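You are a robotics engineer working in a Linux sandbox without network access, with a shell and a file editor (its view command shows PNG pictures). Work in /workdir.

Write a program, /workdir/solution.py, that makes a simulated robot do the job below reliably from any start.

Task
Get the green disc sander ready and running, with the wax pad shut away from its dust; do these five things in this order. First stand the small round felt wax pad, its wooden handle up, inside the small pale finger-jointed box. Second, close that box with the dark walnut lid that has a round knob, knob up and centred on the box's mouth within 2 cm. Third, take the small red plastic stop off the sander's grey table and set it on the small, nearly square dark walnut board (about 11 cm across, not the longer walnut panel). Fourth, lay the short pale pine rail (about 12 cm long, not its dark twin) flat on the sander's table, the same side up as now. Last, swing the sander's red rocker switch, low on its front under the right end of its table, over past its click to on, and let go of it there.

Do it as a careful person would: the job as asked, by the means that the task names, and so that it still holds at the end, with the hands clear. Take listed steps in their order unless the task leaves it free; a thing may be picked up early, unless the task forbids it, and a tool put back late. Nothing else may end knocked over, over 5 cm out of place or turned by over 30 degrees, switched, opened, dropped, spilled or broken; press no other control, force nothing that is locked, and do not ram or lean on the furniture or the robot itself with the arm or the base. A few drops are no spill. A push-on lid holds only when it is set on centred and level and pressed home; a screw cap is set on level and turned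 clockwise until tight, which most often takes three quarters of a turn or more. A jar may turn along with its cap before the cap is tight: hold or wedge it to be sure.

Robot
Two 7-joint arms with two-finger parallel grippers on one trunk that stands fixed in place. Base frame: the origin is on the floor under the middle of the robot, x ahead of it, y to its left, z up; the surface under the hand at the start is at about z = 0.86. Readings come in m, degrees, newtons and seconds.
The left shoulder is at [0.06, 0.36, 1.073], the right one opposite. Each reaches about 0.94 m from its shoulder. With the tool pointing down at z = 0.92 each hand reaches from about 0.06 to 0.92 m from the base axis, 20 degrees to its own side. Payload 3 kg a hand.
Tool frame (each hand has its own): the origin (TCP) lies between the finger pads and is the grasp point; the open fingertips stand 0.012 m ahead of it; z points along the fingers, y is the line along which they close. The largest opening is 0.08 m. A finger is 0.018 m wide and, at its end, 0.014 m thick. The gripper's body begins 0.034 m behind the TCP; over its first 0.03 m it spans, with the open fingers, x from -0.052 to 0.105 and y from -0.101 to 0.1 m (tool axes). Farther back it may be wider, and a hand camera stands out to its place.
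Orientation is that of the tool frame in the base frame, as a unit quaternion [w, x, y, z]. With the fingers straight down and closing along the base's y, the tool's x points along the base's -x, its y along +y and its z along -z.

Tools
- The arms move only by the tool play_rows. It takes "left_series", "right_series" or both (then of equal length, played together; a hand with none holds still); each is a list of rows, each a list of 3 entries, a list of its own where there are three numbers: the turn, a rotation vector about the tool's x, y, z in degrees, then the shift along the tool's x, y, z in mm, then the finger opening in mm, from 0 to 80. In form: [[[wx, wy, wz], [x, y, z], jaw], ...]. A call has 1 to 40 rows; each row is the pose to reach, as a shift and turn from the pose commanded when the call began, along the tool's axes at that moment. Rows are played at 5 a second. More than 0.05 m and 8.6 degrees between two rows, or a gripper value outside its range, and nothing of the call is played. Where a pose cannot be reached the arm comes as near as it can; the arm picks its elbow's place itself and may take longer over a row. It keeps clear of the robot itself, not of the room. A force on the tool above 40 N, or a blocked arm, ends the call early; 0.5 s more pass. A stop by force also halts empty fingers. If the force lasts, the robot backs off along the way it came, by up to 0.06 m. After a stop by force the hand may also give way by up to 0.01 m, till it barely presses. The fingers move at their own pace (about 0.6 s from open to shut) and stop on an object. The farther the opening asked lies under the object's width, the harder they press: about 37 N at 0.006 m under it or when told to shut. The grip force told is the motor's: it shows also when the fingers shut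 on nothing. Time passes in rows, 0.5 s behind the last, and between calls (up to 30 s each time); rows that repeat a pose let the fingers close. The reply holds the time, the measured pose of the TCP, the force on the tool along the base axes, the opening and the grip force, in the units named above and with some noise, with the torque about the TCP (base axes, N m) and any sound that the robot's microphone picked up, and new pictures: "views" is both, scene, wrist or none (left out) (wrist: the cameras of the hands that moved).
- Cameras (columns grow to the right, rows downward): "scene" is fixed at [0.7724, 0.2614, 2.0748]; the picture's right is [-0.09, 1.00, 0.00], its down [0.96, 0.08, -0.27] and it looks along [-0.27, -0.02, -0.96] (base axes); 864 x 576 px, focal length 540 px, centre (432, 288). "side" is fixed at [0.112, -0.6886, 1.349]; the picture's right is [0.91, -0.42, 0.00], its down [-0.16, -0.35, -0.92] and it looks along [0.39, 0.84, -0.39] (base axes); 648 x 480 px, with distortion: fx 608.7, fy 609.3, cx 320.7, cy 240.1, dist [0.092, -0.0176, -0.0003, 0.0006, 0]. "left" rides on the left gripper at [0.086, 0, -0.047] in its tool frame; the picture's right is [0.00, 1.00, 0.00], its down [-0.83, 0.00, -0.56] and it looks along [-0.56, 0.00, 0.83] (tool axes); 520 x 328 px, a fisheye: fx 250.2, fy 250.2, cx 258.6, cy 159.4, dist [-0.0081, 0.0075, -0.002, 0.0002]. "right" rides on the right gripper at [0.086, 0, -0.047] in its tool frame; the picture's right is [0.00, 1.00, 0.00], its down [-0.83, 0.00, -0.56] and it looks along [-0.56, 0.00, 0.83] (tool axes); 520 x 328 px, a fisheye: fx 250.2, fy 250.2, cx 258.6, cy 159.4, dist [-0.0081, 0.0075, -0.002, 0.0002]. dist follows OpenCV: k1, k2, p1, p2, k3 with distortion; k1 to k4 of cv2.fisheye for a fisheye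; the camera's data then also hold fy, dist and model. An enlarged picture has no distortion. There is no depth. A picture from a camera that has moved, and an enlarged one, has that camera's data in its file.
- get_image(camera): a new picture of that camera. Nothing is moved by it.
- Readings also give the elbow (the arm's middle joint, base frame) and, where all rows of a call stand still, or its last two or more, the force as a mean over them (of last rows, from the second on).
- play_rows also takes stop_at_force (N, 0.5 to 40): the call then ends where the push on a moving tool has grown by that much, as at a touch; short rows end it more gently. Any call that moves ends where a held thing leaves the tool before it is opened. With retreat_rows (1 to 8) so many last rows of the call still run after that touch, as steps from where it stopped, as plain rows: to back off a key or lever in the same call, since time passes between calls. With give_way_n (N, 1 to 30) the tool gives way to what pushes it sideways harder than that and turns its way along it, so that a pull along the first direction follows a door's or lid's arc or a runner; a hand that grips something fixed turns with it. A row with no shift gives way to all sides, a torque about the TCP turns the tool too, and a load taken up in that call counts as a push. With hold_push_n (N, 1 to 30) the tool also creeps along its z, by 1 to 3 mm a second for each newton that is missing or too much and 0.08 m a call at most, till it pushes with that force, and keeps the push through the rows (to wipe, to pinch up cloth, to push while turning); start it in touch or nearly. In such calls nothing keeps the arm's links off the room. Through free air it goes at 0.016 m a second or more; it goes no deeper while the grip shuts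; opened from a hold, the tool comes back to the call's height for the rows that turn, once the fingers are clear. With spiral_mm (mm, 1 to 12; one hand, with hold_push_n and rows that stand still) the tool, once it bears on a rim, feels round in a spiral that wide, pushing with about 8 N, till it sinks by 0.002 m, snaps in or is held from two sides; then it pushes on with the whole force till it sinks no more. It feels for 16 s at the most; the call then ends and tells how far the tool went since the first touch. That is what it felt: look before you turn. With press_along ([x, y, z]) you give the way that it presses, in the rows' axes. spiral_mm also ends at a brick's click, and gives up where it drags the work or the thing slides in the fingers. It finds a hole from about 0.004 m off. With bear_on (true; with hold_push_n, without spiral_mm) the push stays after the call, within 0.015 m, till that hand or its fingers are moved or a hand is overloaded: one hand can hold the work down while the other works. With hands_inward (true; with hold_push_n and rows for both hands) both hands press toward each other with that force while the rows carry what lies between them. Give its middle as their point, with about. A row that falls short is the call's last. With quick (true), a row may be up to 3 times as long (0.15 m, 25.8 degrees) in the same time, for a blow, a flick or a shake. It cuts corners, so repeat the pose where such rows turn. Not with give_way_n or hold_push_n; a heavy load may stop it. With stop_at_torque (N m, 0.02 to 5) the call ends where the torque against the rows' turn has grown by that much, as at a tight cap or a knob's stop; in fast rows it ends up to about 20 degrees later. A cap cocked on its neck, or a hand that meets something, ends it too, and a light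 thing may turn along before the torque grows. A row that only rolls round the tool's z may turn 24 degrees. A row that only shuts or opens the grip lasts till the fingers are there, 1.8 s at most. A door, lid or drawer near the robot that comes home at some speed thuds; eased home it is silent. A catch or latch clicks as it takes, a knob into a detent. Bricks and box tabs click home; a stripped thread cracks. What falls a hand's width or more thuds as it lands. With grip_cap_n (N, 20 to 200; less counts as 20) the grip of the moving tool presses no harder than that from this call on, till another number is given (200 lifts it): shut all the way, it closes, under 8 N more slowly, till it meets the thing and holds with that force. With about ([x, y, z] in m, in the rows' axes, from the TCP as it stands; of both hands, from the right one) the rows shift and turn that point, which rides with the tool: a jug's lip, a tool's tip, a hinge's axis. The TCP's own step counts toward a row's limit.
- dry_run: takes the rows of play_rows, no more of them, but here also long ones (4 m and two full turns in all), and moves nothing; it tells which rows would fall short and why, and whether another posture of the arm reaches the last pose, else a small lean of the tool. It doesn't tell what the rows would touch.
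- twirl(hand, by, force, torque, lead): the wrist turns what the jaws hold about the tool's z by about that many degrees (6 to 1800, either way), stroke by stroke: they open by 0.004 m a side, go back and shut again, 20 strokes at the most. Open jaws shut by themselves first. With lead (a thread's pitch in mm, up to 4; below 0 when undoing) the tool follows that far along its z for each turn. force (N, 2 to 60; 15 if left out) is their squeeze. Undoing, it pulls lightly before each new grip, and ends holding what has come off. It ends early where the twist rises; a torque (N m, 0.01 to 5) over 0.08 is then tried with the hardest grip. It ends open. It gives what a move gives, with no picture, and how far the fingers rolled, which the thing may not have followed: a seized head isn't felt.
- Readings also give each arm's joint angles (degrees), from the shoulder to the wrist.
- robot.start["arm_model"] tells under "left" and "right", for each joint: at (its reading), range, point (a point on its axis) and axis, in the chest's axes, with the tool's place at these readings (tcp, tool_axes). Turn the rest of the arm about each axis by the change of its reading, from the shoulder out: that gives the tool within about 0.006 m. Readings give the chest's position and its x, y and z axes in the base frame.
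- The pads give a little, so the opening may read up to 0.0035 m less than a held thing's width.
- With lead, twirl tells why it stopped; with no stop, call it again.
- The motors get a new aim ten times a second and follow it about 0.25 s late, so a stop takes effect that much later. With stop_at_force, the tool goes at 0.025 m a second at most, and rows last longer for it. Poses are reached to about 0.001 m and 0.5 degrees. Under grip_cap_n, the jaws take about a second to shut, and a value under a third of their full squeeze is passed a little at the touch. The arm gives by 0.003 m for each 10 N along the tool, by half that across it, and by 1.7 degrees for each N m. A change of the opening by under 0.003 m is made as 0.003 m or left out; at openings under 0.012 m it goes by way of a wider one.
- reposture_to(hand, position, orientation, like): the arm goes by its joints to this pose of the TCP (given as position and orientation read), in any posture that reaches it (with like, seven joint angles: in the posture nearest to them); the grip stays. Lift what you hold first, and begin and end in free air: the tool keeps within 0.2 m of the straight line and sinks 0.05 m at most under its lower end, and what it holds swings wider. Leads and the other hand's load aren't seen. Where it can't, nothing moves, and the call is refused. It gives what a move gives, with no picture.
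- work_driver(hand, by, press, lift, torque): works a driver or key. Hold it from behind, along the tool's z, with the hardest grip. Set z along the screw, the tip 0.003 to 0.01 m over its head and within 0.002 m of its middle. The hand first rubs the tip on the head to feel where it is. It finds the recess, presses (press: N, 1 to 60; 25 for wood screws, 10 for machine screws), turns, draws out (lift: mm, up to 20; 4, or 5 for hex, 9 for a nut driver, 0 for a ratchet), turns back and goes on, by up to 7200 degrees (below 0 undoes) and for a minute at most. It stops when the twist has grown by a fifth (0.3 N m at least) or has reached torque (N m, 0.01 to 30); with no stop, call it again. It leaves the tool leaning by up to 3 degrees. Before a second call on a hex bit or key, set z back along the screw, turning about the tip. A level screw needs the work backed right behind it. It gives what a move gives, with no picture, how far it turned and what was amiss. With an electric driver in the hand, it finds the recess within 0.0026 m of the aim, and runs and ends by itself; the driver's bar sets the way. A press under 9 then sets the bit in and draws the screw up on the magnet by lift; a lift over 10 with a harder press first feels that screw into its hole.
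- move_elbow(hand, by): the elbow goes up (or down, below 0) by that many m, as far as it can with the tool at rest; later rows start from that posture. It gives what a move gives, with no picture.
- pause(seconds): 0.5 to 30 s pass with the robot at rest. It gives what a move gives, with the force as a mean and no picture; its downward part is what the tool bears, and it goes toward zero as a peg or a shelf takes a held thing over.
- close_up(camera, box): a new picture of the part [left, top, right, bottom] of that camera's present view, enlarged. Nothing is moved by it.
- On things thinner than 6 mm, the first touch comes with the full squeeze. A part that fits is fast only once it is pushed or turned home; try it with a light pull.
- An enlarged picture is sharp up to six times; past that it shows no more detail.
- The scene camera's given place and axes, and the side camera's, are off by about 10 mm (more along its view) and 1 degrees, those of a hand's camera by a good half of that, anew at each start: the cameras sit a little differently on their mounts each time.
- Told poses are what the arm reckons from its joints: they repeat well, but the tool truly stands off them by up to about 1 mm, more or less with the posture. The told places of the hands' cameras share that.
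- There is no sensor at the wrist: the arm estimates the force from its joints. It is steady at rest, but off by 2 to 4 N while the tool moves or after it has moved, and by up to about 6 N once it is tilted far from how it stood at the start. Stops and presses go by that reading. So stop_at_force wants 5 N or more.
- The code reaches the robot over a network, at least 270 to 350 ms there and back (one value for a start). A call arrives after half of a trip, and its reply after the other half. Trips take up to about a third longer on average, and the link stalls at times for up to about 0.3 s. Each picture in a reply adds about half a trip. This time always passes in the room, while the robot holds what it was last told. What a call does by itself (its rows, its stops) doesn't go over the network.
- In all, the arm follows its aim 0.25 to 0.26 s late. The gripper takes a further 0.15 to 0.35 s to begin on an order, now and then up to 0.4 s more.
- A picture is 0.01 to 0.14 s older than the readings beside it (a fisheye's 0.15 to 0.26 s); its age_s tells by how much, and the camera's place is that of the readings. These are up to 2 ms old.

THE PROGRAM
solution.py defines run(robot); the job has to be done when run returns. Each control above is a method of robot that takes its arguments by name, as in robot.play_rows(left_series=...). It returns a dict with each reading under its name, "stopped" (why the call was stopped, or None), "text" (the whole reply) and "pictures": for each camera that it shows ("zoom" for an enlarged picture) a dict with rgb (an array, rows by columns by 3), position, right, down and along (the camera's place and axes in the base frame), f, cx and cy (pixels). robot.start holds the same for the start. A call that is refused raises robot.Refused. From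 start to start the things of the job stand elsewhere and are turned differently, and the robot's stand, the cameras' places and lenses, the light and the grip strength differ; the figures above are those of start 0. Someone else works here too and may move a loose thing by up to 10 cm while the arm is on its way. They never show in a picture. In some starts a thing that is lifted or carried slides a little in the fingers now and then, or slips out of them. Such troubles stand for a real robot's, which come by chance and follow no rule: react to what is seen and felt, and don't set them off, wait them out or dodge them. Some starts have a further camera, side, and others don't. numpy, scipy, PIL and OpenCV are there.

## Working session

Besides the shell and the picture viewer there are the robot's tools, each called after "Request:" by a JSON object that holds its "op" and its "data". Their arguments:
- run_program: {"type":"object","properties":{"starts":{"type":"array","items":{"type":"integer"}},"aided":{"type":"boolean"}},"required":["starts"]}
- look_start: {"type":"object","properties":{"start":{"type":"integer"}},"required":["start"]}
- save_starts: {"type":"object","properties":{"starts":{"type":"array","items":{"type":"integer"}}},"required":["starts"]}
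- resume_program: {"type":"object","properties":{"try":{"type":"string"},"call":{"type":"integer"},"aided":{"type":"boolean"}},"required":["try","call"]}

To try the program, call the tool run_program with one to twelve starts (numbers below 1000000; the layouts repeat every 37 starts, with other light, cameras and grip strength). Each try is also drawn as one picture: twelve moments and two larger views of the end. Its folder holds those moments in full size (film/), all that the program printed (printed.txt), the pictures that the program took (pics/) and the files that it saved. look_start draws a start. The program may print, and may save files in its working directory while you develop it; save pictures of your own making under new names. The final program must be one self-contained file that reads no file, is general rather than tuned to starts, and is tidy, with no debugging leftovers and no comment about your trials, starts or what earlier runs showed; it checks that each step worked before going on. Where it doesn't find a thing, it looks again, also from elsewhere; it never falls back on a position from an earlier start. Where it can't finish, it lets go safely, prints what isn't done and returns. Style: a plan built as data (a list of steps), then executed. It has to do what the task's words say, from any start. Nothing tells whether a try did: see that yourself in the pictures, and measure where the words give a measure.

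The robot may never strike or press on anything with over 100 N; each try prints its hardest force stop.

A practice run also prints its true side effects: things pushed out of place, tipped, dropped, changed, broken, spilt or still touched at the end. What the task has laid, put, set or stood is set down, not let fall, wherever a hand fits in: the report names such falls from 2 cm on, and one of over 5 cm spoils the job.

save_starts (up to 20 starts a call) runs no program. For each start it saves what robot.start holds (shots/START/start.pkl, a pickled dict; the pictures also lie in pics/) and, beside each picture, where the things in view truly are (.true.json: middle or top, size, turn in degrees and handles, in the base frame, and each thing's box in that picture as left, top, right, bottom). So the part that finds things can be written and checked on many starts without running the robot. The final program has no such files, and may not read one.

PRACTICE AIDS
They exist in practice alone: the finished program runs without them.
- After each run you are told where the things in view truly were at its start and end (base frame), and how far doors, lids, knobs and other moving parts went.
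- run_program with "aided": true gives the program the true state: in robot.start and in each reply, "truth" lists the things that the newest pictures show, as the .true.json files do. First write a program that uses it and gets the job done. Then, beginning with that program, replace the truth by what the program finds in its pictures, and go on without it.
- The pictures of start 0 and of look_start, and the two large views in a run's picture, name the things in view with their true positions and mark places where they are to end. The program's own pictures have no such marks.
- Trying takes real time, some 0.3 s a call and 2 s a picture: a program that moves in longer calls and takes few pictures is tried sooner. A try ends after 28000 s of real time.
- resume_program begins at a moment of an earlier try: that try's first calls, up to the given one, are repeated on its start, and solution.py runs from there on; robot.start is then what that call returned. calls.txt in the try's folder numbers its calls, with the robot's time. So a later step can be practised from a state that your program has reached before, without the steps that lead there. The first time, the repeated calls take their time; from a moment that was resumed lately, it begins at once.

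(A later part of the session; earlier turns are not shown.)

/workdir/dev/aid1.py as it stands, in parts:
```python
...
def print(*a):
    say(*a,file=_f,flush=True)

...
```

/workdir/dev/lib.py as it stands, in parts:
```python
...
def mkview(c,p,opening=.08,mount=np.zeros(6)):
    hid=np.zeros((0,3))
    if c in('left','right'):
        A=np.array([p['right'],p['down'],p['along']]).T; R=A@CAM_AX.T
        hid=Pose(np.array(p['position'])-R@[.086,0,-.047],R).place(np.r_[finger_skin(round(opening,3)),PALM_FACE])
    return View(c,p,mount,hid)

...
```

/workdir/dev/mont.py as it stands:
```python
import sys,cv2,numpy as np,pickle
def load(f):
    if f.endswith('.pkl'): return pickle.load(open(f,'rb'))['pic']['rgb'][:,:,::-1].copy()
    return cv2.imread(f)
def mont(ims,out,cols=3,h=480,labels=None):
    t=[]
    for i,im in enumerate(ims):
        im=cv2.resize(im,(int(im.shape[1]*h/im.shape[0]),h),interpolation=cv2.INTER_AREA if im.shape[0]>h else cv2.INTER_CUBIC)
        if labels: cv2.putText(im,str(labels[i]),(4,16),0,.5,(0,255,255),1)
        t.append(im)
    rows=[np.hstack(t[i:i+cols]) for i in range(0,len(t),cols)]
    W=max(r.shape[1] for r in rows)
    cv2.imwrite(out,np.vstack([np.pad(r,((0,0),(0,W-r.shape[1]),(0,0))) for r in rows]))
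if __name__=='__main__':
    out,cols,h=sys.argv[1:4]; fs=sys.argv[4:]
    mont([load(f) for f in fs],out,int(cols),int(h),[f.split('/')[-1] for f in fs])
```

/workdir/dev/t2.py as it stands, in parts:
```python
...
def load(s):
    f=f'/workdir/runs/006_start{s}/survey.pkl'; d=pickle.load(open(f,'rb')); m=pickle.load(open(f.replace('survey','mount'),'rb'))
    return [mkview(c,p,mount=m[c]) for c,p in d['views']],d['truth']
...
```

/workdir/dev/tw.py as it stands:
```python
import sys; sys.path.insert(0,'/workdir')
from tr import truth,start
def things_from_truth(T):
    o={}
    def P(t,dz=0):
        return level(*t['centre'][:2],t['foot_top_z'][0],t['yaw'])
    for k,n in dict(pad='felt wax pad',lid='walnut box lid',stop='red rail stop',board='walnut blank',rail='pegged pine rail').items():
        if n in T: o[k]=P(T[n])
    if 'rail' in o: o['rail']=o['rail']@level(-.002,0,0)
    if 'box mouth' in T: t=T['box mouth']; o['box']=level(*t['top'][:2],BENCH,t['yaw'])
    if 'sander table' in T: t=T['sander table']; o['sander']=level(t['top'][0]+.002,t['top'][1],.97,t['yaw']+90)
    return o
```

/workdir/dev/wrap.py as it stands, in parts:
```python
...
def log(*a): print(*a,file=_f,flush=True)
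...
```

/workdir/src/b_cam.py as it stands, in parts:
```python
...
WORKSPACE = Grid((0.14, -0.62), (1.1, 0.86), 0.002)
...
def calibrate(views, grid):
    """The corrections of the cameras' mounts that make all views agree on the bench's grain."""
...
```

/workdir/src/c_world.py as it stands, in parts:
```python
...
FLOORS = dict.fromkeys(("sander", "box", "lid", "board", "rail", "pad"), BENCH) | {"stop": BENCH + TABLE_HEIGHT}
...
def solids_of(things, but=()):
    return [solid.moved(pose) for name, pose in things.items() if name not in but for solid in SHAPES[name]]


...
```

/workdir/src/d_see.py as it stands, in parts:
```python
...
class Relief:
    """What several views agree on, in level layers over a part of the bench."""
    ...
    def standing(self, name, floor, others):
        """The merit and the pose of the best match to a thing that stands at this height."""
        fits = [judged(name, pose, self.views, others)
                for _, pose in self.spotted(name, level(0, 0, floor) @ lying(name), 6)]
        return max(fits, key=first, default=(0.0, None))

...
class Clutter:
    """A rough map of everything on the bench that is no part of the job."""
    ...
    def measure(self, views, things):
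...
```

Request:
{"op": "run_program", "data": {"starts": [16,17,18,19,22,23,24,26,27,28], "aided": true}}

```text
start 16: the program did not end by itself; ended at 63 s after 32 calls; force stops 0; side effects: none; picture: runs/012_start16/film.png
truly, at the start (base frame, m): felt wax pad middle [0.482, 0.129, 0.885], turned 56.0 degrees; finger-jointed box top [0.7, 0.11, 0.865], turned -90.0 degrees; walnut box lid middle [0.377, 0.155, 0.877], turned -90.0 degrees; box mouth top [0.7, 0.11, 0.916], turned -90.0 degrees; red rail stop middle [0.727, 0.393, 0.985], turned -171.0 degrees; walnut blank middle [0.855, 0.591, 0.868], turned 93.0 degrees; pegged pine rail middle [0.731, 0.511, 0.871], turned 114.0 degrees; sander table top [0.746, 0.34, 0.97], turned -90.0 degrees; sander switch middle [0.793, 0.219, 0.908], turned to -11.0 degrees (shut -11.0, open 11.0); head down button middle [0.532, -0.072, 0.911], slid to -0.0 (shut 0.0, open 0.002); carver power button middle [0.555, -0.028, 0.911], slid to -0.0 (shut 0.0, open 0.002); head up button middle [0.575, -0.072, 0.911], slid to -0.0 (shut 0.0, open 0.002); carriage back button middle [0.532, -0.113, 0.911], slid to -0.0 (shut 0.0, open 0.002); carriage forward button middle [0.575, -0.113, 0.911], slid to -0.0 (shut 0.0, open 0.002); gantry return button middle [0.532, -0.154, 0.911], slid to -0.0 (shut 0.0, open 0.002); gantry away button middle [0.575, -0.154, 0.911], slid to -0.0 (shut 0.0, open 0.002)
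truly, at the end (base frame, m): felt wax pad middle [0.482, 0.129, 0.885], turned 56.0 degrees; finger-jointed box top [0.7, 0.11, 0.865], turned -90.0 degrees; walnut box lid middle [0.377, 0.155, 0.877], turned -90.0 degrees; box mouth top [0.7, 0.11, 0.916], turned -90.0 degrees; red rail stop middle [0.727, 0.393, 0.985], turned -171.0 degrees; walnut blank middle [0.855, 0.591, 0.868], turned 93.0 degrees; pegged pine rail middle [0.731, 0.511, 0.871], turned 114.0 degrees; sander table top [0.746, 0.34, 0.97], turned -90.0 degrees; sander switch middle [0.793, 0.219, 0.908], turned to -11.0 degrees (shut -11.0, open 11.0); oil dish middle [0.56, 0.63, 0.875], turned -82.0 degrees
truly, parts that move: sander switch turns from -11 (shut) to 11 (open) degrees: -11 at the start, -11 to -11 on the way, -11 at the end; head down button slides from 0 (shut) to 2 (open) mm: -0 at the start, -0 to -0 on the way, -0 at the end; carver power button slides from 0 (shut) to 2 (open) mm: -0 at the start, -0 to -0 on the way, -0 at the end; head up button slides from 0 (shut) to 2 (open) mm: -0 at the start, -0 to -0 on the way, -0 at the end; carriage back button slides from 0 (shut) to 2 (open) mm: -0 at the start, -0 to -0 on the way, -0 at the end; carriage forward button slides from 0 (shut) to 2 (open) mm: -0 at the start, -0 to -0 on the way, -0 at the end; gantry return button slides from 0 (shut) to 2 (open) mm: -0 at the start, -0 to -0 on the way, -0 at the end; gantry away button slides from 0 (shut) to 2 (open) mm: -0 at the start, -0 to -0 on the way, -0 at the end

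start 17: the program ran to its end; ended at 369 s after 145 calls; force stops 0; side effects: none; picture: runs/012_start17/film.png
truly, at the start (base frame, m): felt wax pad middle [0.507, 0.145, 0.885], turned 22.0 degrees; finger-jointed box top [0.7, 0.11, 0.865], turned -90.0 degrees; walnut box lid middle [0.324, 0.217, 0.877], turned -90.0 degrees; box mouth top [0.7, 0.11, 0.916], turned -90.0 degrees; red rail stop middle [0.74, 0.42, 0.985], turned -150.0 degrees; walnut blank middle [0.807, 0.543, 0.868], turned 117.0 degrees; pegged pine rail middle [0.606, 0.526, 0.871], turned -9.0 degrees; sander table top [0.746, 0.34, 0.97], turned -90.0 degrees; sander switch middle [0.793, 0.219, 0.908], turned to -11.0 degrees (shut -11.0, open 11.0); head down button middle [0.532, -0.072, 0.911], slid to -0.0 (shut 0.0, open 0.002); carver power button middle [0.555, -0.028, 0.911], slid to -0.0 (shut 0.0, open 0.002); carriage back button middle [0.532, -0.113, 0.911], slid to -0.0 (shut 0.0, open 0.002); head up button middle [0.575, -0.072, 0.911], slid to -0.0 (shut 0.0, open 0.002); carriage forward button middle [0.575, -0.113, 0.911], slid to -0.0 (shut 0.0, open 0.002); gantry return button middle [0.532, -0.154, 0.911], slid to -0.0 (shut 0.0, open 0.002); gantry away button middle [0.575, -0.154, 0.911], slid to -0.0 (shut 0.0, open 0.002)
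truly, at the end (base frame, m): felt wax pad middle [0.7, 0.111, 0.89], turned 19.0 degrees; walnut box lid middle [0.699, 0.109, 0.933], turned -90.0 degrees; box mouth top [0.7, 0.11, 0.916], turned -90.0 degrees; red rail stop middle [0.81, 0.544, 0.891], turned -137.0 degrees; walnut blank middle [0.807, 0.543, 0.868], turned 117.0 degrees; pegged pine rail middle [0.747, 0.304, 0.981], turned -110.0 degrees; sander table top [0.746, 0.34, 0.97], turned -90.0 degrees; sander switch middle [0.793, 0.219, 0.908], turned to 10.9 degrees (shut -11.0, open 11.0); oil dish middle [0.56, 0.63, 0.875], turned -82.0 degrees
truly, parts that move: sander switch turns from -11 (shut) to 11 (open) degrees: -11 at the start, -11 to 10.9 on the way, 10.9 at the end; head down button slides from 0 (shut) to 2 (open) mm: -0 at the start, -0 to -0 on the way, -0 at the end; carver power button slides from 0 (shut) to 2 (open) mm: -0 at the start, -0 to -0 on the way, -0 at the end; carriage back button slides from 0 (shut) to 2 (open) mm: -0 at the start, -0 to -0 on the way, -0 at the end; head up button slides from 0 (shut) to 2 (open) mm: -0 at the start, -0 to -0 on the way, -0 at the end; carriage forward button slides from 0 (shut) to 2 (open) mm: -0 at the start, -0 to -0 on the way, -0 at the end; gantry return button slides from 0 (shut) to 2 (open) mm: -0 at the start, -0 to -0 on the way, -0 at the end; gantry away button slides from 0 (shut) to 2 (open) mm: -0 at the start, -0 to -0 on the way, -0 at the end
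Done: stand the wax pad in the box
close the box with its lid: the box may not be where it was
Done: close the box with its lid
Done: set the stop on the walnut board
Done: lay the pine rail on the sander's table
Done: switch the sander on

start 18: the program ran to its end; ended at 369 s after 147 calls; force stops 0; side effects: none; picture: runs/012_start18/film.png
truly, at the start (base frame, m): felt wax pad middle [0.546, -0.102, 0.885], turned -100.0 degrees; finger-jointed box top [0.75, -0.14, 0.865], turned -90.0 degrees; walnut box lid middle [0.346, -0.007, 0.877], turned -90.0 degrees; box mouth top [0.75, -0.14, 0.916], turned -90.0 degrees; red rail stop middle [0.804, 0.154, 0.985], turned -29.0 degrees; walnut blank middle [0.938, 0.308, 0.868], turned -168.0 degrees; pegged pine rail middle [0.467, 0.161, 0.871], turned 158.0 degrees; sander table top [0.796, 0.09, 0.97], turned -90.0 degrees; sander switch middle [0.843, -0.031, 0.908], turned to -11.0 degrees (shut -11.0, open 11.0); carver power button middle [0.605, -0.278, 0.911], slid to -0.0 (shut 0.0, open 0.002); head down button middle [0.582, -0.322, 0.911], slid to -0.0 (shut 0.0, open 0.002); head up button middle [0.625, -0.322, 0.911], slid to -0.0 (shut 0.0, open 0.002); carriage back button middle [0.582, -0.363, 0.911], slid to -0.0 (shut 0.0, open 0.002); carriage forward button middle [0.625, -0.363, 0.911], slid to -0.0 (shut 0.0, open 0.002); gantry return button middle [0.582, -0.404, 0.911], slid to -0.0 (shut 0.0, open 0.002); gantry away button middle [0.625, -0.404, 0.911], slid to -0.0 (shut 0.0, open 0.002)
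truly, at the end (base frame, m): felt wax pad middle [0.752, -0.136, 0.89], turned -99.0 degrees; walnut box lid middle [0.752, -0.134, 0.933], turned -87.0 degrees; box mouth top [0.752, -0.135, 0.916], turned -87.0 degrees; red rail stop middle [0.914, 0.307, 0.891], turned -5.0 degrees; walnut blank middle [0.938, 0.308, 0.868], turned -168.0 degrees; pegged pine rail middle [0.795, 0.123, 0.981], turned -69.0 degrees; sander table top [0.796, 0.09, 0.97], turned -90.0 degrees; sander switch middle [0.843, -0.031, 0.908], turned to 10.9 degrees (shut -11.0, open 11.0); gantry return button middle [0.582, -0.404, 0.911], slid to -0.0 (shut 0.0, open 0.002)
truly, parts that move: sander switch turns from -11 (shut) to 11 (open) degrees: -11 at the start, -11 to 10.9 on the way, 10.9 at the end; carver power button slides from 0 (shut) to 2 (open) mm: -0 at the start, -0 to -0 on the way, -0 at the end; head down button slides from 0 (shut) to 2 (open) mm: -0 at the start, -0 to -0 on the way, -0 at the end; head up button slides from 0 (shut) to 2 (open) mm: -0 at the start, -0 to -0 on the way, -0 at the end; carriage back button slides from 0 (shut) to 2 (open) mm: -0 at the start, -0 to -0 on the way, -0 at the end; carriage forward button slides from 0 (shut) to 2 (open) mm: -0 at the start, -0 to -0 on the way, -0 at the end; gantry return button slides from 0 (shut) to 2 (open) mm: -0 at the start, -0 to -0 on the way, -0 at the end; gantry away button slides from 0 (shut) to 2 (open) mm: -0 at the start, -0 to -0 on the way, -0 at the end
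stand the wax pad in the box: the right arm stopped in row 8 (right hand): the held thing left the tool
Done: stand the wax pad in the box
close the box with its lid: the right arm stopped in row 8 (right hand): the held thing left the tool
Done: close the box with its lid
Done: set the stop on the walnut board
Done: lay the pine rail on the sander's table
Done: switch the sander on

start 19: the program ran to its end; ended at 291 s after 108 calls; force stops 0; side effects: none; picture: runs/012_start19/film.png
truly, at the start (base frame, m): felt wax pad middle [0.501, -0.079, 0.885], turned -8.0 degrees; finger-jointed box top [0.75, -0.14, 0.865], turned -90.0 degrees; walnut box lid middle [0.408, -0.302, 0.877], turned -90.0 degrees; box mouth top [0.75, -0.14, 0.916], turned -90.0 degrees; red rail stop middle [0.815, 0.1, 0.985], turned -20.0 degrees; walnut blank middle [0.86, 0.394, 0.868], turned -94.0 degrees; pegged pine rail middle [0.473, 0.2, 0.871], turned 7.0 degrees; sander table top [0.796, 0.09, 0.97], turned -90.0 degrees; sander switch middle [0.843, -0.031, 0.908], turned to -11.0 degrees (shut -11.0, open 11.0); carver power button middle [0.605, -0.278, 0.911], slid to -0.0 (shut 0.0, open 0.002); head down button middle [0.582, -0.322, 0.911], slid to -0.0 (shut 0.0, open 0.002); carriage back button middle [0.582, -0.363, 0.911], slid to -0.0 (shut 0.0, open 0.002); head up button middle [0.625, -0.322, 0.911], slid to -0.0 (shut 0.0, open 0.002); carriage forward button middle [0.625, -0.363, 0.911], slid to -0.0 (shut 0.0, open 0.002); gantry return button middle [0.582, -0.404, 0.911], slid to -0.0 (shut 0.0, open 0.002); gantry away button middle [0.625, -0.404, 0.911], slid to -0.0 (shut 0.0, open 0.002)
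truly, at the end (base frame, m): felt wax pad middle [0.75, -0.14, 0.89], turned -14.0 degrees; walnut box lid middle [0.75, -0.14, 0.933], turned -90.0 degrees; box mouth top [0.75, -0.14, 0.916], turned -90.0 degrees; red rail stop middle [0.861, 0.393, 0.891], turned -4.0 degrees; walnut blank middle [0.86, 0.394, 0.868], turned -94.0 degrees; pegged pine rail middle [0.793, 0.051, 0.981], turned -111.0 degrees; sander table top [0.796, 0.09, 0.97], turned -90.0 degrees; sander switch middle [0.843, -0.031, 0.908], turned to 10.9 degrees (shut -11.0, open 11.0); gantry return button middle [0.582, -0.404, 0.911], slid to -0.0 (shut 0.0, open 0.002)
truly, parts that move: sander switch turns from -11 (shut) to 11 (open) degrees: -11 at the start, -11 to 10.9 on the way, 10.9 at the end; carver power button slides from 0 (shut) to 2 (open) mm: -0 at the start, -0 to -0 on the way, -0 at the end; head down button slides from 0 (shut) to 2 (open) mm: -0 at the start, -0 to -0 on the way, -0 at the end; carriage back button slides from 0 (shut) to 2 (open) mm: -0 at the start, -0 to -0 on the way, -0 at the end; head up button slides from 0 (shut) to 2 (open) mm: -0 at the start, -0 to -0 on the way, -0 at the end; carriage forward button slides from 0 (shut) to 2 (open) mm: -0 at the start, -0 to -0 on the way, -0 at the end; gantry return button slides from 0 (shut) to 2 (open) mm: -0 at the start, -0 to -0 on the way, -0 at the end; gantry away button slides from 0 (shut) to 2 (open) mm: -0 at the start, -0 to -0 on the way, -0 at the end
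Done: stand the wax pad in the box
Done: close the box with its lid
Done: set the stop on the walnut board
Done: lay the pine rail on the sander's table
Done: switch the sander on

start 22: the program ran to its end; ended at 397 s after 160 calls; force stops 0; side effects: none; picture: runs/012_start22/film.png
truly, at the start (base frame, m): felt wax pad middle [0.57, -0.228, 0.885], turned 26.0 degrees; finger-jointed box top [0.7, -0.19, 0.865], turned -90.0 degrees; walnut box lid middle [0.431, -0.019, 0.877], turned -90.0 degrees; box mouth top [0.7, -0.19, 0.916], turned -90.0 degrees; red rail stop middle [0.747, 0.095, 0.985], turned 50.0 degrees; walnut blank middle [0.841, 0.296, 0.868], turned -140.0 degrees; pegged pine rail middle [0.413, 0.133, 0.871], turned 122.0 degrees; sander table top [0.746, 0.04, 0.97], turned -90.0 degrees; sander switch middle [0.793, -0.081, 0.908], turned to -11.0 degrees (shut -11.0, open 11.0); carver power button middle [0.555, -0.328, 0.911], slid to -0.0 (shut 0.0, open 0.002); sanding disc middle [0.804, 0.04, 0.985], turned to 0.0 degrees (shut 0.0, open 360.0); head up button middle [0.575, -0.372, 0.911], slid to -0.0 (shut 0.0, open 0.002); finger-jointed box middle [0.7, -0.19, 0.89], turned -90.0 degrees; head down button middle [0.532, -0.372, 0.911], slid to -0.0 (shut 0.0, open 0.002); pegged walnut rail middle [0.602, 0.115, 0.871], turned 7.0 degrees; carriage forward button middle [0.575, -0.413, 0.911], slid to -0.0 (shut 0.0, open 0.002)
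truly, at the end (base frame, m): felt wax pad middle [0.696, -0.193, 0.89], turned 34.0 degrees; walnut box lid middle [0.696, -0.193, 0.933], turned -90.0 degrees; box mouth top [0.697, -0.194, 0.916], turned -90.0 degrees; red rail stop middle [0.84, 0.294, 0.891], turned 69.0 degrees; walnut blank middle [0.841, 0.296, 0.868], turned -140.0 degrees; pegged pine rail middle [0.745, 0.006, 0.981], turned 69.0 degrees; sander table top [0.746, 0.04, 0.97], turned -90.0 degrees; sander switch middle [0.793, -0.081, 0.908], turned to 11.0 degrees (shut -11.0, open 11.0); gantry return button middle [0.532, -0.454, 0.911], slid to -0.0 (shut 0.0, open 0.002); gantry away button middle [0.575, -0.454, 0.911], slid to -0.0 (shut 0.0, open 0.002); carriage back button middle [0.532, -0.413, 0.911], slid to -0.0 (shut 0.0, open 0.002); carriage forward button middle [0.575, -0.413, 0.911], slid to -0.0 (shut 0.0, open 0.002); head down button middle [0.532, -0.372, 0.911], slid to -0.0 (shut 0.0, open 0.002); walnut panel middle [0.6, 0.585, 0.868], turned -90.0 degrees
truly, parts that move: sander switch turns from -11 (shut) to 11 (open) degrees: -11 at the start, -11 to 11 on the way, 11 at the end; carver power button slides from 0 (shut) to 2 (open) mm: -0 at the start, -0 to -0 on the way, -0 at the end; sanding disc turns from 0 (shut) to 360 (open) degrees: 0 at the start, 0 to 21861.6 on the way, 21861.6 at the end; head up button slides from 0 (shut) to 2 (open) mm: -0 at the start, -0 to -0 on the way, -0 at the end; head down button slides from 0 (shut) to 2 (open) mm: -0 at the start, -0 to -0 on the way, -0 at the end; carriage forward button slides from 0 (shut) to 2 (open) mm: -0 at the start, -0 to -0 on the way, -0 at the end; carriage back button slides from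 0 (shut) to 2 (open) mm: -0 at the start, -0 to -0 on the way, -0 at the end; gantry away button slides from 0 (shut) to 2 (open) mm: -0 at the start, -0 to -0 on the way, -0 at the end
Done: stand the wax pad in the box
close the box with its lid: the lid may not be where it was
close the box with its lid: the box may not be where it was
Done: close the box with its lid
Done: set the stop on the walnut board
Done: lay the pine rail on the sander's table
Done: switch the sander on

start 23: the program ran to its end; ended at 359 s after 144 calls; force stops 0; side effects: none; picture: runs/012_start23/film.png
truly, at the start (base frame, m): felt wax pad middle [0.588, 0.002, 0.885], turned 47.0 degrees; finger-jointed box top [0.7, 0.06, 0.865], turned -90.0 degrees; walnut box lid middle [0.275, -0.027, 0.877], turned -90.0 degrees; box mouth top [0.7, 0.06, 0.916], turned -90.0 degrees; red rail stop middle [0.77, 0.373, 0.985], turned -150.0 degrees; walnut blank middle [0.845, 0.536, 0.868], turned -53.0 degrees; pegged pine rail middle [0.422, 0.387, 0.871], turned -103.0 degrees; sander table top [0.746, 0.29, 0.97], turned -90.0 degrees; sander switch middle [0.793, 0.169, 0.908], turned to -11.0 degrees (shut -11.0, open 11.0); carver power button middle [0.555, -0.078, 0.911], slid to -0.0 (shut 0.0, open 0.002); head up button middle [0.575, -0.122, 0.911], slid to -0.0 (shut 0.0, open 0.002); head down button middle [0.532, -0.122, 0.911], slid to -0.0 (shut 0.0, open 0.002); carriage forward button middle [0.575, -0.163, 0.911], slid to -0.0 (shut 0.0, open 0.002); carriage back button middle [0.532, -0.163, 0.911], slid to -0.0 (shut 0.0, open 0.002); gantry away button middle [0.575, -0.204, 0.911], slid to -0.0 (shut 0.0, open 0.002); gantry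 return button middle [0.532, -0.204, 0.911], slid to -0.0 (shut 0.0, open 0.002)
truly, at the end (base frame, m): felt wax pad middle [0.699, 0.06, 0.89], turned 46.0 degrees; walnut box lid middle [0.697, 0.059, 0.933], turned -91.0 degrees; box mouth top [0.698, 0.06, 0.916], turned -91.0 degrees; red rail stop middle [0.844, 0.537, 0.891], turned -116.0 degrees; walnut blank middle [0.845, 0.536, 0.868], turned -53.0 degrees; pegged pine rail middle [0.747, 0.325, 0.981], turned -69.0 degrees; sander table top [0.746, 0.29, 0.97], turned -90.0 degrees; sander switch middle [0.793, 0.169, 0.908], turned to 11.0 degrees (shut -11.0, open 11.0); oil dish middle [0.56, 0.58, 0.875], turned -82.0 degrees; sanding block middle [0.575, 0.685, 0.875], turned -19.0 degrees
truly, parts that move: sander switch turns from -11 (shut) to 11 (open) degrees: -11 at the start, -11 to 11 on the way, 11 at the end; carver power button slides from 0 (shut) to 2 (open) mm: -0 at the start, -0 to -0 on the way, -0 at the end; head up button slides from 0 (shut) to 2 (open) mm: -0 at the start, -0 to -0 on the way, -0 at the end; head down button slides from 0 (shut) to 2 (open) mm: -0 at the start, -0 to -0 on the way, -0 at the end; carriage forward button slides from 0 (shut) to 2 (open) mm: -0 at the start, -0 to -0 on the way, -0 at the end; carriage back button slides from 0 (shut) to 2 (open) mm: -0 at the start, -0 to -0 on the way, -0 at the end; gantry away button slides from 0 (shut) to 2 (open) mm: -0 at the start, -0 to -0 on the way, -0 at the end; gantry return button slides from 0 (shut) to 2 (open) mm: -0 at the start, -0 to -0 on the way, -0 at the end
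Done: stand the wax pad in the box
close the box with its lid: the box may not be where it was
Done: close the box with its lid
Done: set the stop on the walnut board
Done: lay the pine rail on the sander's table
Done: switch the sander on

start 24: the program ran to its end; ended at 458 s after 181 calls; force stops 0; side effects: none; picture: runs/012_start24/film.png
truly, at the start (base frame, m): felt wax pad middle [0.524, -0.012, 0.885], turned 67.0 degrees; finger-jointed box top [0.75, -0.14, 0.865], turned -90.0 degrees; walnut box lid middle [0.335, -0.056, 0.877], turned -90.0 degrees; box mouth top [0.75, -0.14, 0.916], turned -90.0 degrees; red rail stop middle [0.773, 0.098, 0.985], turned -29.0 degrees; walnut blank middle [0.906, 0.3, 0.868], turned -27.0 degrees; pegged pine rail middle [0.491, 0.295, 0.871], turned -34.0 degrees; sander table top [0.796, 0.09, 0.97], turned -90.0 degrees; sander switch middle [0.843, -0.031, 0.908], turned to -11.0 degrees (shut -11.0, open 11.0); carver power button middle [0.605, -0.278, 0.911], slid to -0.0 (shut 0.0, open 0.002); head down button middle [0.582, -0.322, 0.911], slid to -0.0 (shut 0.0, open 0.002); head up button middle [0.625, -0.322, 0.911], slid to -0.0 (shut 0.0, open 0.002); wax tin lid middle [0.62, 0.01, 0.883], turned -80.0 degrees; carriage back button middle [0.582, -0.363, 0.911], slid to -0.0 (shut 0.0, open 0.002); oil dish middle [0.61, 0.38, 0.875], turned -82.0 degrees; wax tin middle [0.62, 0.01, 0.872], turned -80.0 degrees
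truly, at the end (base frame, m): felt wax pad middle [0.75, -0.144, 0.89], turned 68.0 degrees; walnut box lid middle [0.749, -0.147, 0.933], turned -89.0 degrees; box mouth top [0.75, -0.146, 0.916], turned -89.0 degrees; red rail stop middle [0.906, 0.299, 0.891], turned -12.0 degrees; walnut blank middle [0.906, 0.3, 0.868], turned -27.0 degrees; pegged pine rail middle [0.794, 0.123, 0.981], turned -69.0 degrees; sander table top [0.796, 0.09, 0.97], turned -90.0 degrees; sander switch middle [0.843, -0.031, 0.908], turned to 11.0 degrees (shut -11.0, open 11.0); gantry return button middle [0.582, -0.404, 0.911], slid to -0.0 (shut 0.0, open 0.002)
truly, parts that move: sander switch turns from -11 (shut) to 11 (open) degrees: -11 at the start, -11 to 11 on the way, 11 at the end; carver power button slides from 0 (shut) to 2 (open) mm: -0 at the start, -0 to -0 on the way, -0 at the end; head down button slides from 0 (shut) to 2 (open) mm: -0 at the start, -0 to -0 on the way, -0 at the end; head up button slides from 0 (shut) to 2 (open) mm: -0 at the start, -0 to -0 on the way, -0 at the end; carriage back button slides from 0 (shut) to 2 (open) mm: -0 at the start, -0 to -0 on the way, -0 at the end; carriage forward button slides from 0 (shut) to 2 (open) mm: -0 at the start, -0 to -0 on the way, -0 at the end; gantry away button slides from 0 (shut) to 2 (open) mm: -0 at the start, -0 to -0 on the way, -0 at the end; gantry return button slides from 0 (shut) to 2 (open) mm: -0 at the start, -0 to -0 on the way, -0 at the end
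Done: stand the wax pad in the box
close the box with its lid: the box may not be where it was
Done: close the box with its lid
set the stop on the walnut board: the board may not be where it was
Done: set the stop on the walnut board
Done: lay the pine rail on the sander's table
Done: switch the sander on

start 26: the program ran to its end; ended at 275 s after 105 calls; force stops 0; side effects: none; picture: runs/012_start26/film.png
truly, at the start (base frame, m): felt wax pad middle [0.606, -0.139, 0.885], turned 21.0 degrees; finger-jointed box top [0.7, -0.09, 0.865], turned -90.0 degrees; walnut box lid middle [0.383, -0.304, 0.877], turned -90.0 degrees; box mouth top [0.7, -0.09, 0.916], turned -90.0 degrees; red rail stop middle [0.723, 0.127, 0.985], turned -180.0 degrees; walnut blank middle [0.892, 0.39, 0.868], turned -89.0 degrees; pegged pine rail middle [0.505, 0.307, 0.871], turned 164.0 degrees; sander table top [0.746, 0.14, 0.97], turned -90.0 degrees; sander switch middle [0.793, 0.019, 0.908], turned to -11.0 degrees (shut -11.0, open 11.0); pegged walnut rail middle [0.602, 0.215, 0.871], turned 7.0 degrees; carver power button middle [0.555, -0.228, 0.911], slid to -0.0 (shut 0.0, open 0.002); sanding disc middle [0.804, 0.14, 0.985], turned to 0.0 degrees (shut 0.0, open 360.0); head down button middle [0.532, -0.272, 0.911], slid to -0.0 (shut 0.0, open 0.002); head up button middle [0.575, -0.272, 0.911], slid to -0.0 (shut 0.0, open 0.002); oil dish middle [0.56, 0.43, 0.875], turned -82.0 degrees; carriage back button middle [0.532, -0.313, 0.911], slid to -0.0 (shut 0.0, open 0.002)
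truly, at the end (base frame, m): felt wax pad middle [0.702, -0.097, 0.89], turned 31.0 degrees; walnut box lid middle [0.7, -0.099, 0.933], turned -95.0 degrees; box mouth top [0.7, -0.098, 0.916], turned -95.0 degrees; red rail stop middle [0.891, 0.391, 0.891], turned -179.0 degrees; walnut blank middle [0.892, 0.39, 0.868], turned -89.0 degrees; pegged pine rail middle [0.747, 0.106, 0.981], turned 70.0 degrees; sander table top [0.746, 0.14, 0.97], turned -90.0 degrees; sander switch middle [0.793, 0.019, 0.908], turned to 10.9 degrees (shut -11.0, open 11.0); sanding block middle [0.575, 0.535, 0.875], turned -19.0 degrees; gantry return button middle [0.532, -0.354, 0.911], slid to -0.0 (shut 0.0, open 0.002)
truly, parts that move: sander switch turns from -11 (shut) to 11 (open) degrees: -11 at the start, -11 to 10.9 on the way, 10.9 at the end; carver power button slides from 0 (shut) to 2 (open) mm: -0 at the start, -0 to -0 on the way, -0 at the end; sanding disc turns from 0 (shut) to 360 (open) degrees: 0 at the start, 0 to 25000.3 on the way, 25000.3 at the end; head down button slides from 0 (shut) to 2 (open) mm: -0 at the start, -0 to -0 on the way, -0 at the end; head up button slides from 0 (shut) to 2 (open) mm: -0 at the start, -0 to -0 on the way, -0 at the end; carriage back button slides from 0 (shut) to 2 (open) mm: -0 at the start, -0 to -0 on the way, -0 at the end; carriage forward button slides from 0 (shut) to 2 (open) mm: -0 at the start, -0 to -0 on the way, -0 at the end; gantry return button slides from 0 (shut) to 2 (open) mm: -0 at the start, -0 to -0 on the way, -0 at the end
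Done: stand the wax pad in the box
Done: close the box with its lid
Done: set the stop on the walnut board
Done: lay the pine rail on the sander's table
Done: switch the sander on

start 27: the program did not end by itself; ended at 63 s after 32 calls; force stops 0; side effects: none; picture: runs/012_start27/film.png
truly, at the start (base frame, m): felt wax pad middle [0.671, 0.297, 0.885], turned 99.0 degrees; finger-jointed box top [0.7, 0.16, 0.865], turned -90.0 degrees; walnut box lid middle [0.34, 0.364, 0.877], turned -90.0 degrees; box mouth top [0.7, 0.16, 0.916], turned -90.0 degrees; red rail stop middle [0.725, 0.458, 0.985], turned 43.0 degrees; walnut blank middle [0.84, 0.66, 0.868], turned -13.0 degrees; pegged pine rail middle [0.436, 0.601, 0.871], turned 125.0 degrees; sander table top [0.746, 0.39, 0.97], turned -90.0 degrees; sander switch middle [0.793, 0.269, 0.908], turned to -11.0 degrees (shut -11.0, open 11.0); carver power button middle [0.555, 0.022, 0.911], slid to -0.0 (shut 0.0, open 0.002); head down button middle [0.532, -0.022, 0.911], slid to -0.0 (shut 0.0, open 0.002); head up button middle [0.575, -0.022, 0.911], slid to -0.0 (shut 0.0, open 0.002); carriage back button middle [0.532, -0.063, 0.911], slid to -0.0 (shut 0.0, open 0.002); carriage forward button middle [0.575, -0.063, 0.911], slid to -0.0 (shut 0.0, open 0.002); gantry return button middle [0.532, -0.104, 0.911], slid to -0.0 (shut 0.0, open 0.002); gantry away button middle [0.575, -0.104, 0.911], slid to -0.0 (shut 0.0, open 0.002)
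truly, at the end (base frame, m): felt wax pad middle [0.671, 0.297, 0.885], turned 99.0 degrees; finger-jointed box top [0.7, 0.16, 0.865], turned -90.0 degrees; walnut box lid middle [0.34, 0.364, 0.877], turned -90.0 degrees; box mouth top [0.7, 0.16, 0.916], turned -90.0 degrees; red rail stop middle [0.725, 0.458, 0.985], turned 43.0 degrees; walnut blank middle [0.84, 0.66, 0.868], turned -13.0 degrees; pegged pine rail middle [0.436, 0.601, 0.871], turned 125.0 degrees; sander table top [0.746, 0.39, 0.97], turned -90.0 degrees; sander switch middle [0.793, 0.269, 0.908], turned to -11.0 degrees (shut -11.0, open 11.0); oil dish middle [0.56, 0.68, 0.875], turned -82.0 degrees
truly, parts that move: sander switch turns from -11 (shut) to 11 (open) degrees: -11 at the start, -11 to -11 on the way, -11 at the end; carver power button slides from 0 (shut) to 2 (open) mm: -0 at the start, -0 to -0 on the way, -0 at the end; head down button slides from 0 (shut) to 2 (open) mm: -0 at the start, -0 to -0 on the way, -0 at the end; head up button slides from 0 (shut) to 2 (open) mm: -0 at the start, -0 to -0 on the way, -0 at the end; carriage back button slides from 0 (shut) to 2 (open) mm: -0 at the start, -0 to -0 on the way, -0 at the end; carriage forward button slides from 0 (shut) to 2 (open) mm: -0 at the start, -0 to -0 on the way, -0 at the end; gantry return button slides from 0 (shut) to 2 (open) mm: -0 at the start, -0 to -0 on the way, -0 at the end; gantry away button slides from 0 (shut) to 2 (open) mm: -0 at the start, -0 to -0 on the way, -0 at the end

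start 28: the program did not end by itself; ended at 65 s after 32 calls; force stops 0; side effects: none; picture: runs/012_start28/film.png
truly, at the start (base frame, m): felt wax pad middle [0.526, 0.016, 0.885], turned -40.0 degrees; finger-jointed box top [0.7, 0.06, 0.865], turned -90.0 degrees; walnut box lid middle [0.314, -0.068, 0.877], turned -90.0 degrees; box mouth top [0.7, 0.06, 0.916], turned -90.0 degrees; red rail stop middle [0.745, 0.237, 0.985], turned -63.0 degrees; walnut blank middle [0.814, 0.545, 0.868], turned -132.0 degrees; pegged pine rail middle [0.405, 0.387, 0.871], turned -41.0 degrees; sander table top [0.746, 0.29, 0.97], turned -90.0 degrees; sander switch middle [0.793, 0.169, 0.908], turned to -11.0 degrees (shut -11.0, open 11.0); head down button middle [0.532, -0.122, 0.911], slid to -0.0 (shut 0.0, open 0.002); carver power button middle [0.555, -0.078, 0.911], slid to -0.0 (shut 0.0, open 0.002); carriage back button middle [0.532, -0.163, 0.911], slid to -0.0 (shut 0.0, open 0.002); head up button middle [0.575, -0.122, 0.911], slid to -0.0 (shut 0.0, open 0.002); carriage forward button middle [0.575, -0.163, 0.911], slid to -0.0 (shut 0.0, open 0.002); gantry return button middle [0.532, -0.204, 0.911], slid to -0.0 (shut 0.0, open 0.002); gantry away button middle [0.575, -0.204, 0.911], slid to -0.0 (shut 0.0, open 0.002)
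truly, at the end (base frame, m): felt wax pad middle [0.526, 0.016, 0.885], turned -40.0 degrees; finger-jointed box top [0.7, 0.06, 0.865], turned -90.0 degrees; walnut box lid middle [0.314, -0.068, 0.877], turned -90.0 degrees; box mouth top [0.7, 0.06, 0.916], turned -90.0 degrees; red rail stop middle [0.745, 0.237, 0.985], turned -63.0 degrees; walnut blank middle [0.814, 0.545, 0.868], turned -132.0 degrees; pegged pine rail middle [0.405, 0.387, 0.871], turned -41.0 degrees; sander table top [0.746, 0.29, 0.97], turned -90.0 degrees; sander switch middle [0.793, 0.169, 0.908], turned to -11.0 degrees (shut -11.0, open 11.0); oil dish middle [0.56, 0.58, 0.875], turned -82.0 degrees; sanding block middle [0.575, 0.685, 0.875], turned -19.0 degrees
truly, parts that move: sander switch turns from -11 (shut) to 11 (open) degrees: -11 at the start, -11 to -11 on the way, -11 at the end; head down button slides from 0 (shut) to 2 (open) mm: -0 at the start, -0 to -0 on the way, -0 at the end; carver power button slides from 0 (shut) to 2 (open) mm: -0 at the start, -0 to -0 on the way, -0 at the end; carriage back button slides from 0 (shut) to 2 (open) mm: -0 at the start, -0 to -0 on the way, -0 at the end; head up button slides from 0 (shut) to 2 (open) mm: -0 at the start, -0 to -0 on the way, -0 at the end; carriage forward button slides from 0 (shut) to 2 (open) mm: -0 at the start, -0 to -0 on the way, -0 at the end; gantry return button slides from 0 (shut) to 2 (open) mm: -0 at the start, -0 to -0 on the way, -0 at the end; gantry away button slides from 0 (shut) to 2 (open) mm: -0 at the start, -0 to -0 on the way, -0 at the end
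```

```bash
cd /workdir; ls runs/012_start16; cat runs/012_start16/detail.txt runs/012_start27/detail.txt runs/012_start28/detail.txt | cut -c1-150; cat runs/012_start16/printed.txt; tail -3 runs/012_start16/calls.txt; free -m; python3 dev/sum.py 012 17 18 19 22 23 24 26
```

```text
calls.txt
detail.txt
film
film.png
pics
printed.txt
solution.py
  standing sander 0.71 [2.0, 1.6, 0.0] y0.2 tilt0/0 14
  standing box 0.66 [1.9, 1.3, 0.0] y-0.2 tilt0/0 14
  standing lid 0.67 [2.0, 1.1, 0.0] y-0.0 tilt0/0 14
  standing board 0.64 [2.3, 1.1, 0.0] y0.8 tilt0/0 14
  standing rail 0.63 [1.6, 0.8, 0.0] y0.7 tilt0/0 14
  standing pad 0.56 [2.3, 0.8, 0.0] y0.2 tilt0/0 14
  standing stop 0.71 [1.9, 1.5, 0.0] y-1.0 tilt0/0 14
  standing sander 0.71 [1.5, 0.7, 0.0] y0.0 tilt0/0 14
  standing box 0.67 [1.1, 0.4, 0.0] y-0.1 tilt0/0 14
  standing lid 0.68 [1.7, 0.9, 0.0] y-0.1 tilt0/0 14
  standing board 0.63 [0.7, 0.6, 0.0] y0.0 tilt0/0 14
  standing rail 0.69 [0.5, -0.3, -0.0] y0.3 tilt0/0 14
  standing pad 0.64 [1.1, 0.4, 0.0] y-0.0 tilt0/0 14
  standing sander 0.71 [2.0, 0.7, 0.0] y0.1 tilt0/0 14
  standing box 0.67 [1.3, 0.3, 0.0] y-0.1 tilt0/0 14
  standing lid 0.7 [1.5, 0.7, 0.0] y0.1 tilt0/0 14
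  standing board 0.68 [1.4, 1.4, 0.0] y-0.2 tilt0/0 14
  standing rail 0.72 [0.7, 1.1, -0.0] y-0.0 tilt0/0 14
  standing pad 0.61 [0.9, 0.3, 0.0] y0.2 tilt0/0 14
30 60.9 s play_rows
31 62.7 s play_rows
32 63.0 s get_image
               total        used        free      shared  buff/cache   available
Mem:            3984         351        3343          13         511        3633
Swap:              0           0           0
== 012_start17 min merit (0.53, 'pad') max err 3.4 end t 369.3
    shows over_pad box 0.41 0.9 [2.3, -0.4, 0.0] y-0.5 tilt0/0
    shows over_lid box 0.33 1.8 [2.3, -0.4, 0.0] y-0.5 tilt0/0
    deliver raised the box may not be where it was t 173.1
    standing box 0.66 [1.1, -0.9, 0.0] y-0.2 tilt0/0 6
    standing lid 0.68 [1.0, -1.4, 0.0] y0.4 tilt0/0 6
== 012_start18 min merit (0.56, 'pad') max err 1.8 end t 368.6
    stop: stopped in row 8 (right hand): the held thing left the tool; the commanded  None [0.5445, -0.1029, 0.9704] [0.7, -0.2, -1.5] 0.0
    deliver raised the right arm stopped in row 8 (right hand): the held thing left the tool t 113.2
    fallen pad 0.59 [-0.6, -0.8, -0.7] y0.0 tilt0/0 6 4
    stop: stopped in row 8 (right hand): the held thing left the tool; the commanded  None [0.3457, -0.0071, 0.9567] [-1.3, 0.6, 0.4] 0.0
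    deliver raised the right arm stopped in row 8 (right hand): the held thing left the tool t 184.1
    fallen lid 0.68 [-1.5, -0.6, -1.2] y-0.1 tilt0/0 6 2
    TRUTH moved felt wax pad [2. 5. 0.] 0 t 246.6
    down [ 2.4  7.  -2.1] t 246.6
== 012_start19 min merit (0.58, 'pad') max err 1.9 end t 291.3
== 012_start22 min merit (0.54, 'pad') max err 1.5 end t 397.0
    TRUTH moved walnut box lid [-90. -37.   0.] 0 t 131.8
    shows hover_lid lid 0.05 8.5 [90.8, 38.1, 0.0] y3.2 tilt0/0
    pick raised the lid may not be where it was t 131.8
    standing lid 0.67 [-0.9, 0.0, -0.0] y-0.4 tilt0/0 6
    shows over_lid box 0.28 4.9 [-1.2, 0.5, 0.0] y-0.3 tilt0/0
    deliver raised the box may not be where it was t 185.2
    standing box 0.7 [-0.8, 0.3, 0.0] y-0.2 tilt0/0 6
    standing lid 0.66 [-0.8, 0.3, -0.0] y0.2 tilt0/0 6
    down [-3.2 -3.2 -0.1] t 269.3
    shows hover_stop stop 0.39 0.4 [-1.5, -0.4, 0.0] y4.0 tilt0/0
== 012_start23 min merit (0.62, 'pad') max err 1.5 end t 358.7
    shows over_lid box 0.26 1.0 [0.4, 0.6, 0.0] y-0.2 tilt0/0
    deliver raised the box may not be where it was t 152.7
    standing box 0.71 [0.4, 0.9, 0.0] y-0.1 tilt0/0 6
    standing lid 0.62 [0.1, 0.5, 0.0] y0.6 tilt0/0 6
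    down [-2.7 -1.8 -0.1] t 246.6
== 012_start24 min merit (0.55, 'board') max err 2.6 end t 457.9
    shows over_pad box 0.42 1.5 [-1.9, 1.3, 0.0] y-0.3 tilt0/0
    shows over_lid box 0.35 2.3 [-1.9, 1.3, 0.0] y-0.3 tilt0/0
    deliver raised the box may not be where it was t 165.1
    standing box 0.73 [-0.8, 1.3, 0.0] y0.1 tilt0/0 6
    standing lid 0.69 [-0.4, 0.8, 0.0] y0.0 tilt0/0 6
    TRUTH moved felt wax pad [ 1. -6.  0.] 0 t 252.5
    down [-0.1 -8.6  0. ] t 252.5
    shows over_stop board 0.35 5.1 [-2.2, 0.1, 0.0] y0.4 tilt0/0
    deliver raised the board may not be where it was t 298.5
    standing board 0.62 [-2.1, 0.7, 0.0] y0.0 tilt0/0 5
    standing stop 0.58 [-1.6, 0.0, 0.0] y-0.1 tilt0/0 6
== 012_start26 min merit (0.5, 'lid') max err 1.8 end t 275.0
    inhand [-0.3, 1.2, 7.2] y1.1 tilt0/0 0.0174
    TRUTH moved felt wax pad [ 1. -8.  0.] 0 t 149.8
    down [-1.  -9.7  5.5] t 149.8
```

```bash
cd /workdir && cat > dev/prof.py <<'E'
exec(open('/workdir/dev/lib.py').read())
import resource,cProfile,pstats
mem=lambda:resource.getrusage(resource.RUSAGE_SELF).ru_maxrss//1024
L=pickle.load(open(sys.argv[1]+'/log.pkl','rb')); V=[mkview(l['cam'],l['pic'],l['jaw']) for l in L if l['tag']=='survey']; del L
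print(mem()); t=time.time(); c=time.process_time(); pr=cProfile.Profile(); pr.enable()
calibrate(V,WORKSPACE); print('cal',round(time.time()-t,1),mem())
R=Relief(V,WORKSPACE); th={}
for n,f in FLOORS.items():
    q,th[n]=R.standing(n,f,solids_of(th)); print(n,round(q,2),round(time.time()-t,1),mem())
Clutter().measure(V,th); print('clutter',round(time.time()-t,1),mem(),time.process_time()-c)
pr.disable(); pstats.Stats(pr).sort_stats('tottime').print_stats(9)
E
python3 dev/prof.py runs/012_start17 | cut -c1-150 | grep -v '^$'; ulimit -a | grep -i -E 'mem|cpu'; cat /sys/fs/cgroup/memory.max 2>/dev/null; dmesg 2>/dev/null | tail -5; ls -la --time-style=full-iso runs/012_start{16,17,27,28} | grep -E 'detail|calls|solution|film.png'
```

```text
146
cal 10.7 200
sander 0.7 17.0 362
box 0.67 19.8 386
lid 0.62 22.6 457
board 0.52 24.3 470
rail 0.7 26.0 499
pad 0.53 27.8 519
stop 0.7 31.4 608
clutter 37.3 608 40.81776765
         5099387 function calls (5098795 primitive calls) in 37.322 seconds
   Ordered by: internal time
   List reduced from 399 to 9 due to restriction <9>
   ncalls  tottime  percall  cumtime  percall filename:lineno(function)
    10111    9.590    0.001   11.975    0.001 /workdir/src/b_cam.py:94(project)
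  1079180    3.484    0.000    3.484    0.000 /workdir/src/b_cam.py:92(<genexpr>)
    23172    3.315    0.000    3.315    0.000 {matchTemplate}
     1422    1.747    0.001    1.747    0.001 {built-in method numpy._core._multiarray_umath.c_einsum}
     9831    1.679    0.000    1.679    0.000 {remap}
    17090    1.483    0.000   10.438    0.001 /workdir/src/d_see.py:215(<genexpr>)
256103/255583    1.457    0.000   19.796    0.000 {built-in method builtins.sum}
    74784    1.130    0.000    4.147    0.000 /workdir/src/b_cam.py:103(rays)
max locked memory           (kbytes, -l) 8192
max memory size             (kbytes, -m) unlimited
cpu time                   (seconds, -t) unlimited
virtual memory              (kbytes, -v) unlimited
-rw-r--r--  1 agent agent     626 1970-01-01 00:00:00.000000000 +0000 calls.txt
-rw-r--r--  1 agent agent     374 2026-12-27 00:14:12.217842364 +0000 detail.txt
-rw-r--r--  1 agent agent 1884423 1970-01-01 00:00:00.000000000 +0000 film.png
-rw-r--r--  1 agent agent   77186 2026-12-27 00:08:50.100504641 +0000 solution.py
-rw-r--r--  1 agent agent     3044 1970-01-01 00:00:00.000000000 +0000 calls.txt
-rw-r--r--  1 agent agent     3084 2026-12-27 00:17:29.895389854 +0000 detail.txt
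-rw-r--r--  1 agent agent  1984663 1970-01-01 00:00:00.000000000 +0000 film.png
-rw-r--r--  1 agent agent    77186 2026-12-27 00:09:06.264565667 +0000 solution.py
-rw-r--r--  1 agent agent     626 1970-01-01 00:00:00.000000000 +0000 calls.txt
-rw-r--r--  1 agent agent     323 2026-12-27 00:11:24.733834357 +0000 detail.txt
-rw-r--r--  1 agent agent 1903678 1970-01-01 00:00:00.000000000 +0000 film.png
-rw-r--r--  1 agent agent   77186 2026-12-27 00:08:50.242254192 +0000 solution.py
-rw-r--r--  1 agent agent     627 1970-01-01 00:00:00.000000000 +0000 calls.txt
-rw-r--r--  1 agent agent     321 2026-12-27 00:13:10.057839393 +0000 detail.txt
-rw-r--r--  1 agent agent 1859646 1970-01-01 00:00:00.000000000 +0000 film.png
-rw-r--r--  1 agent agent   77186 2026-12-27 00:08:50.877874899 +0000 solution.py
```

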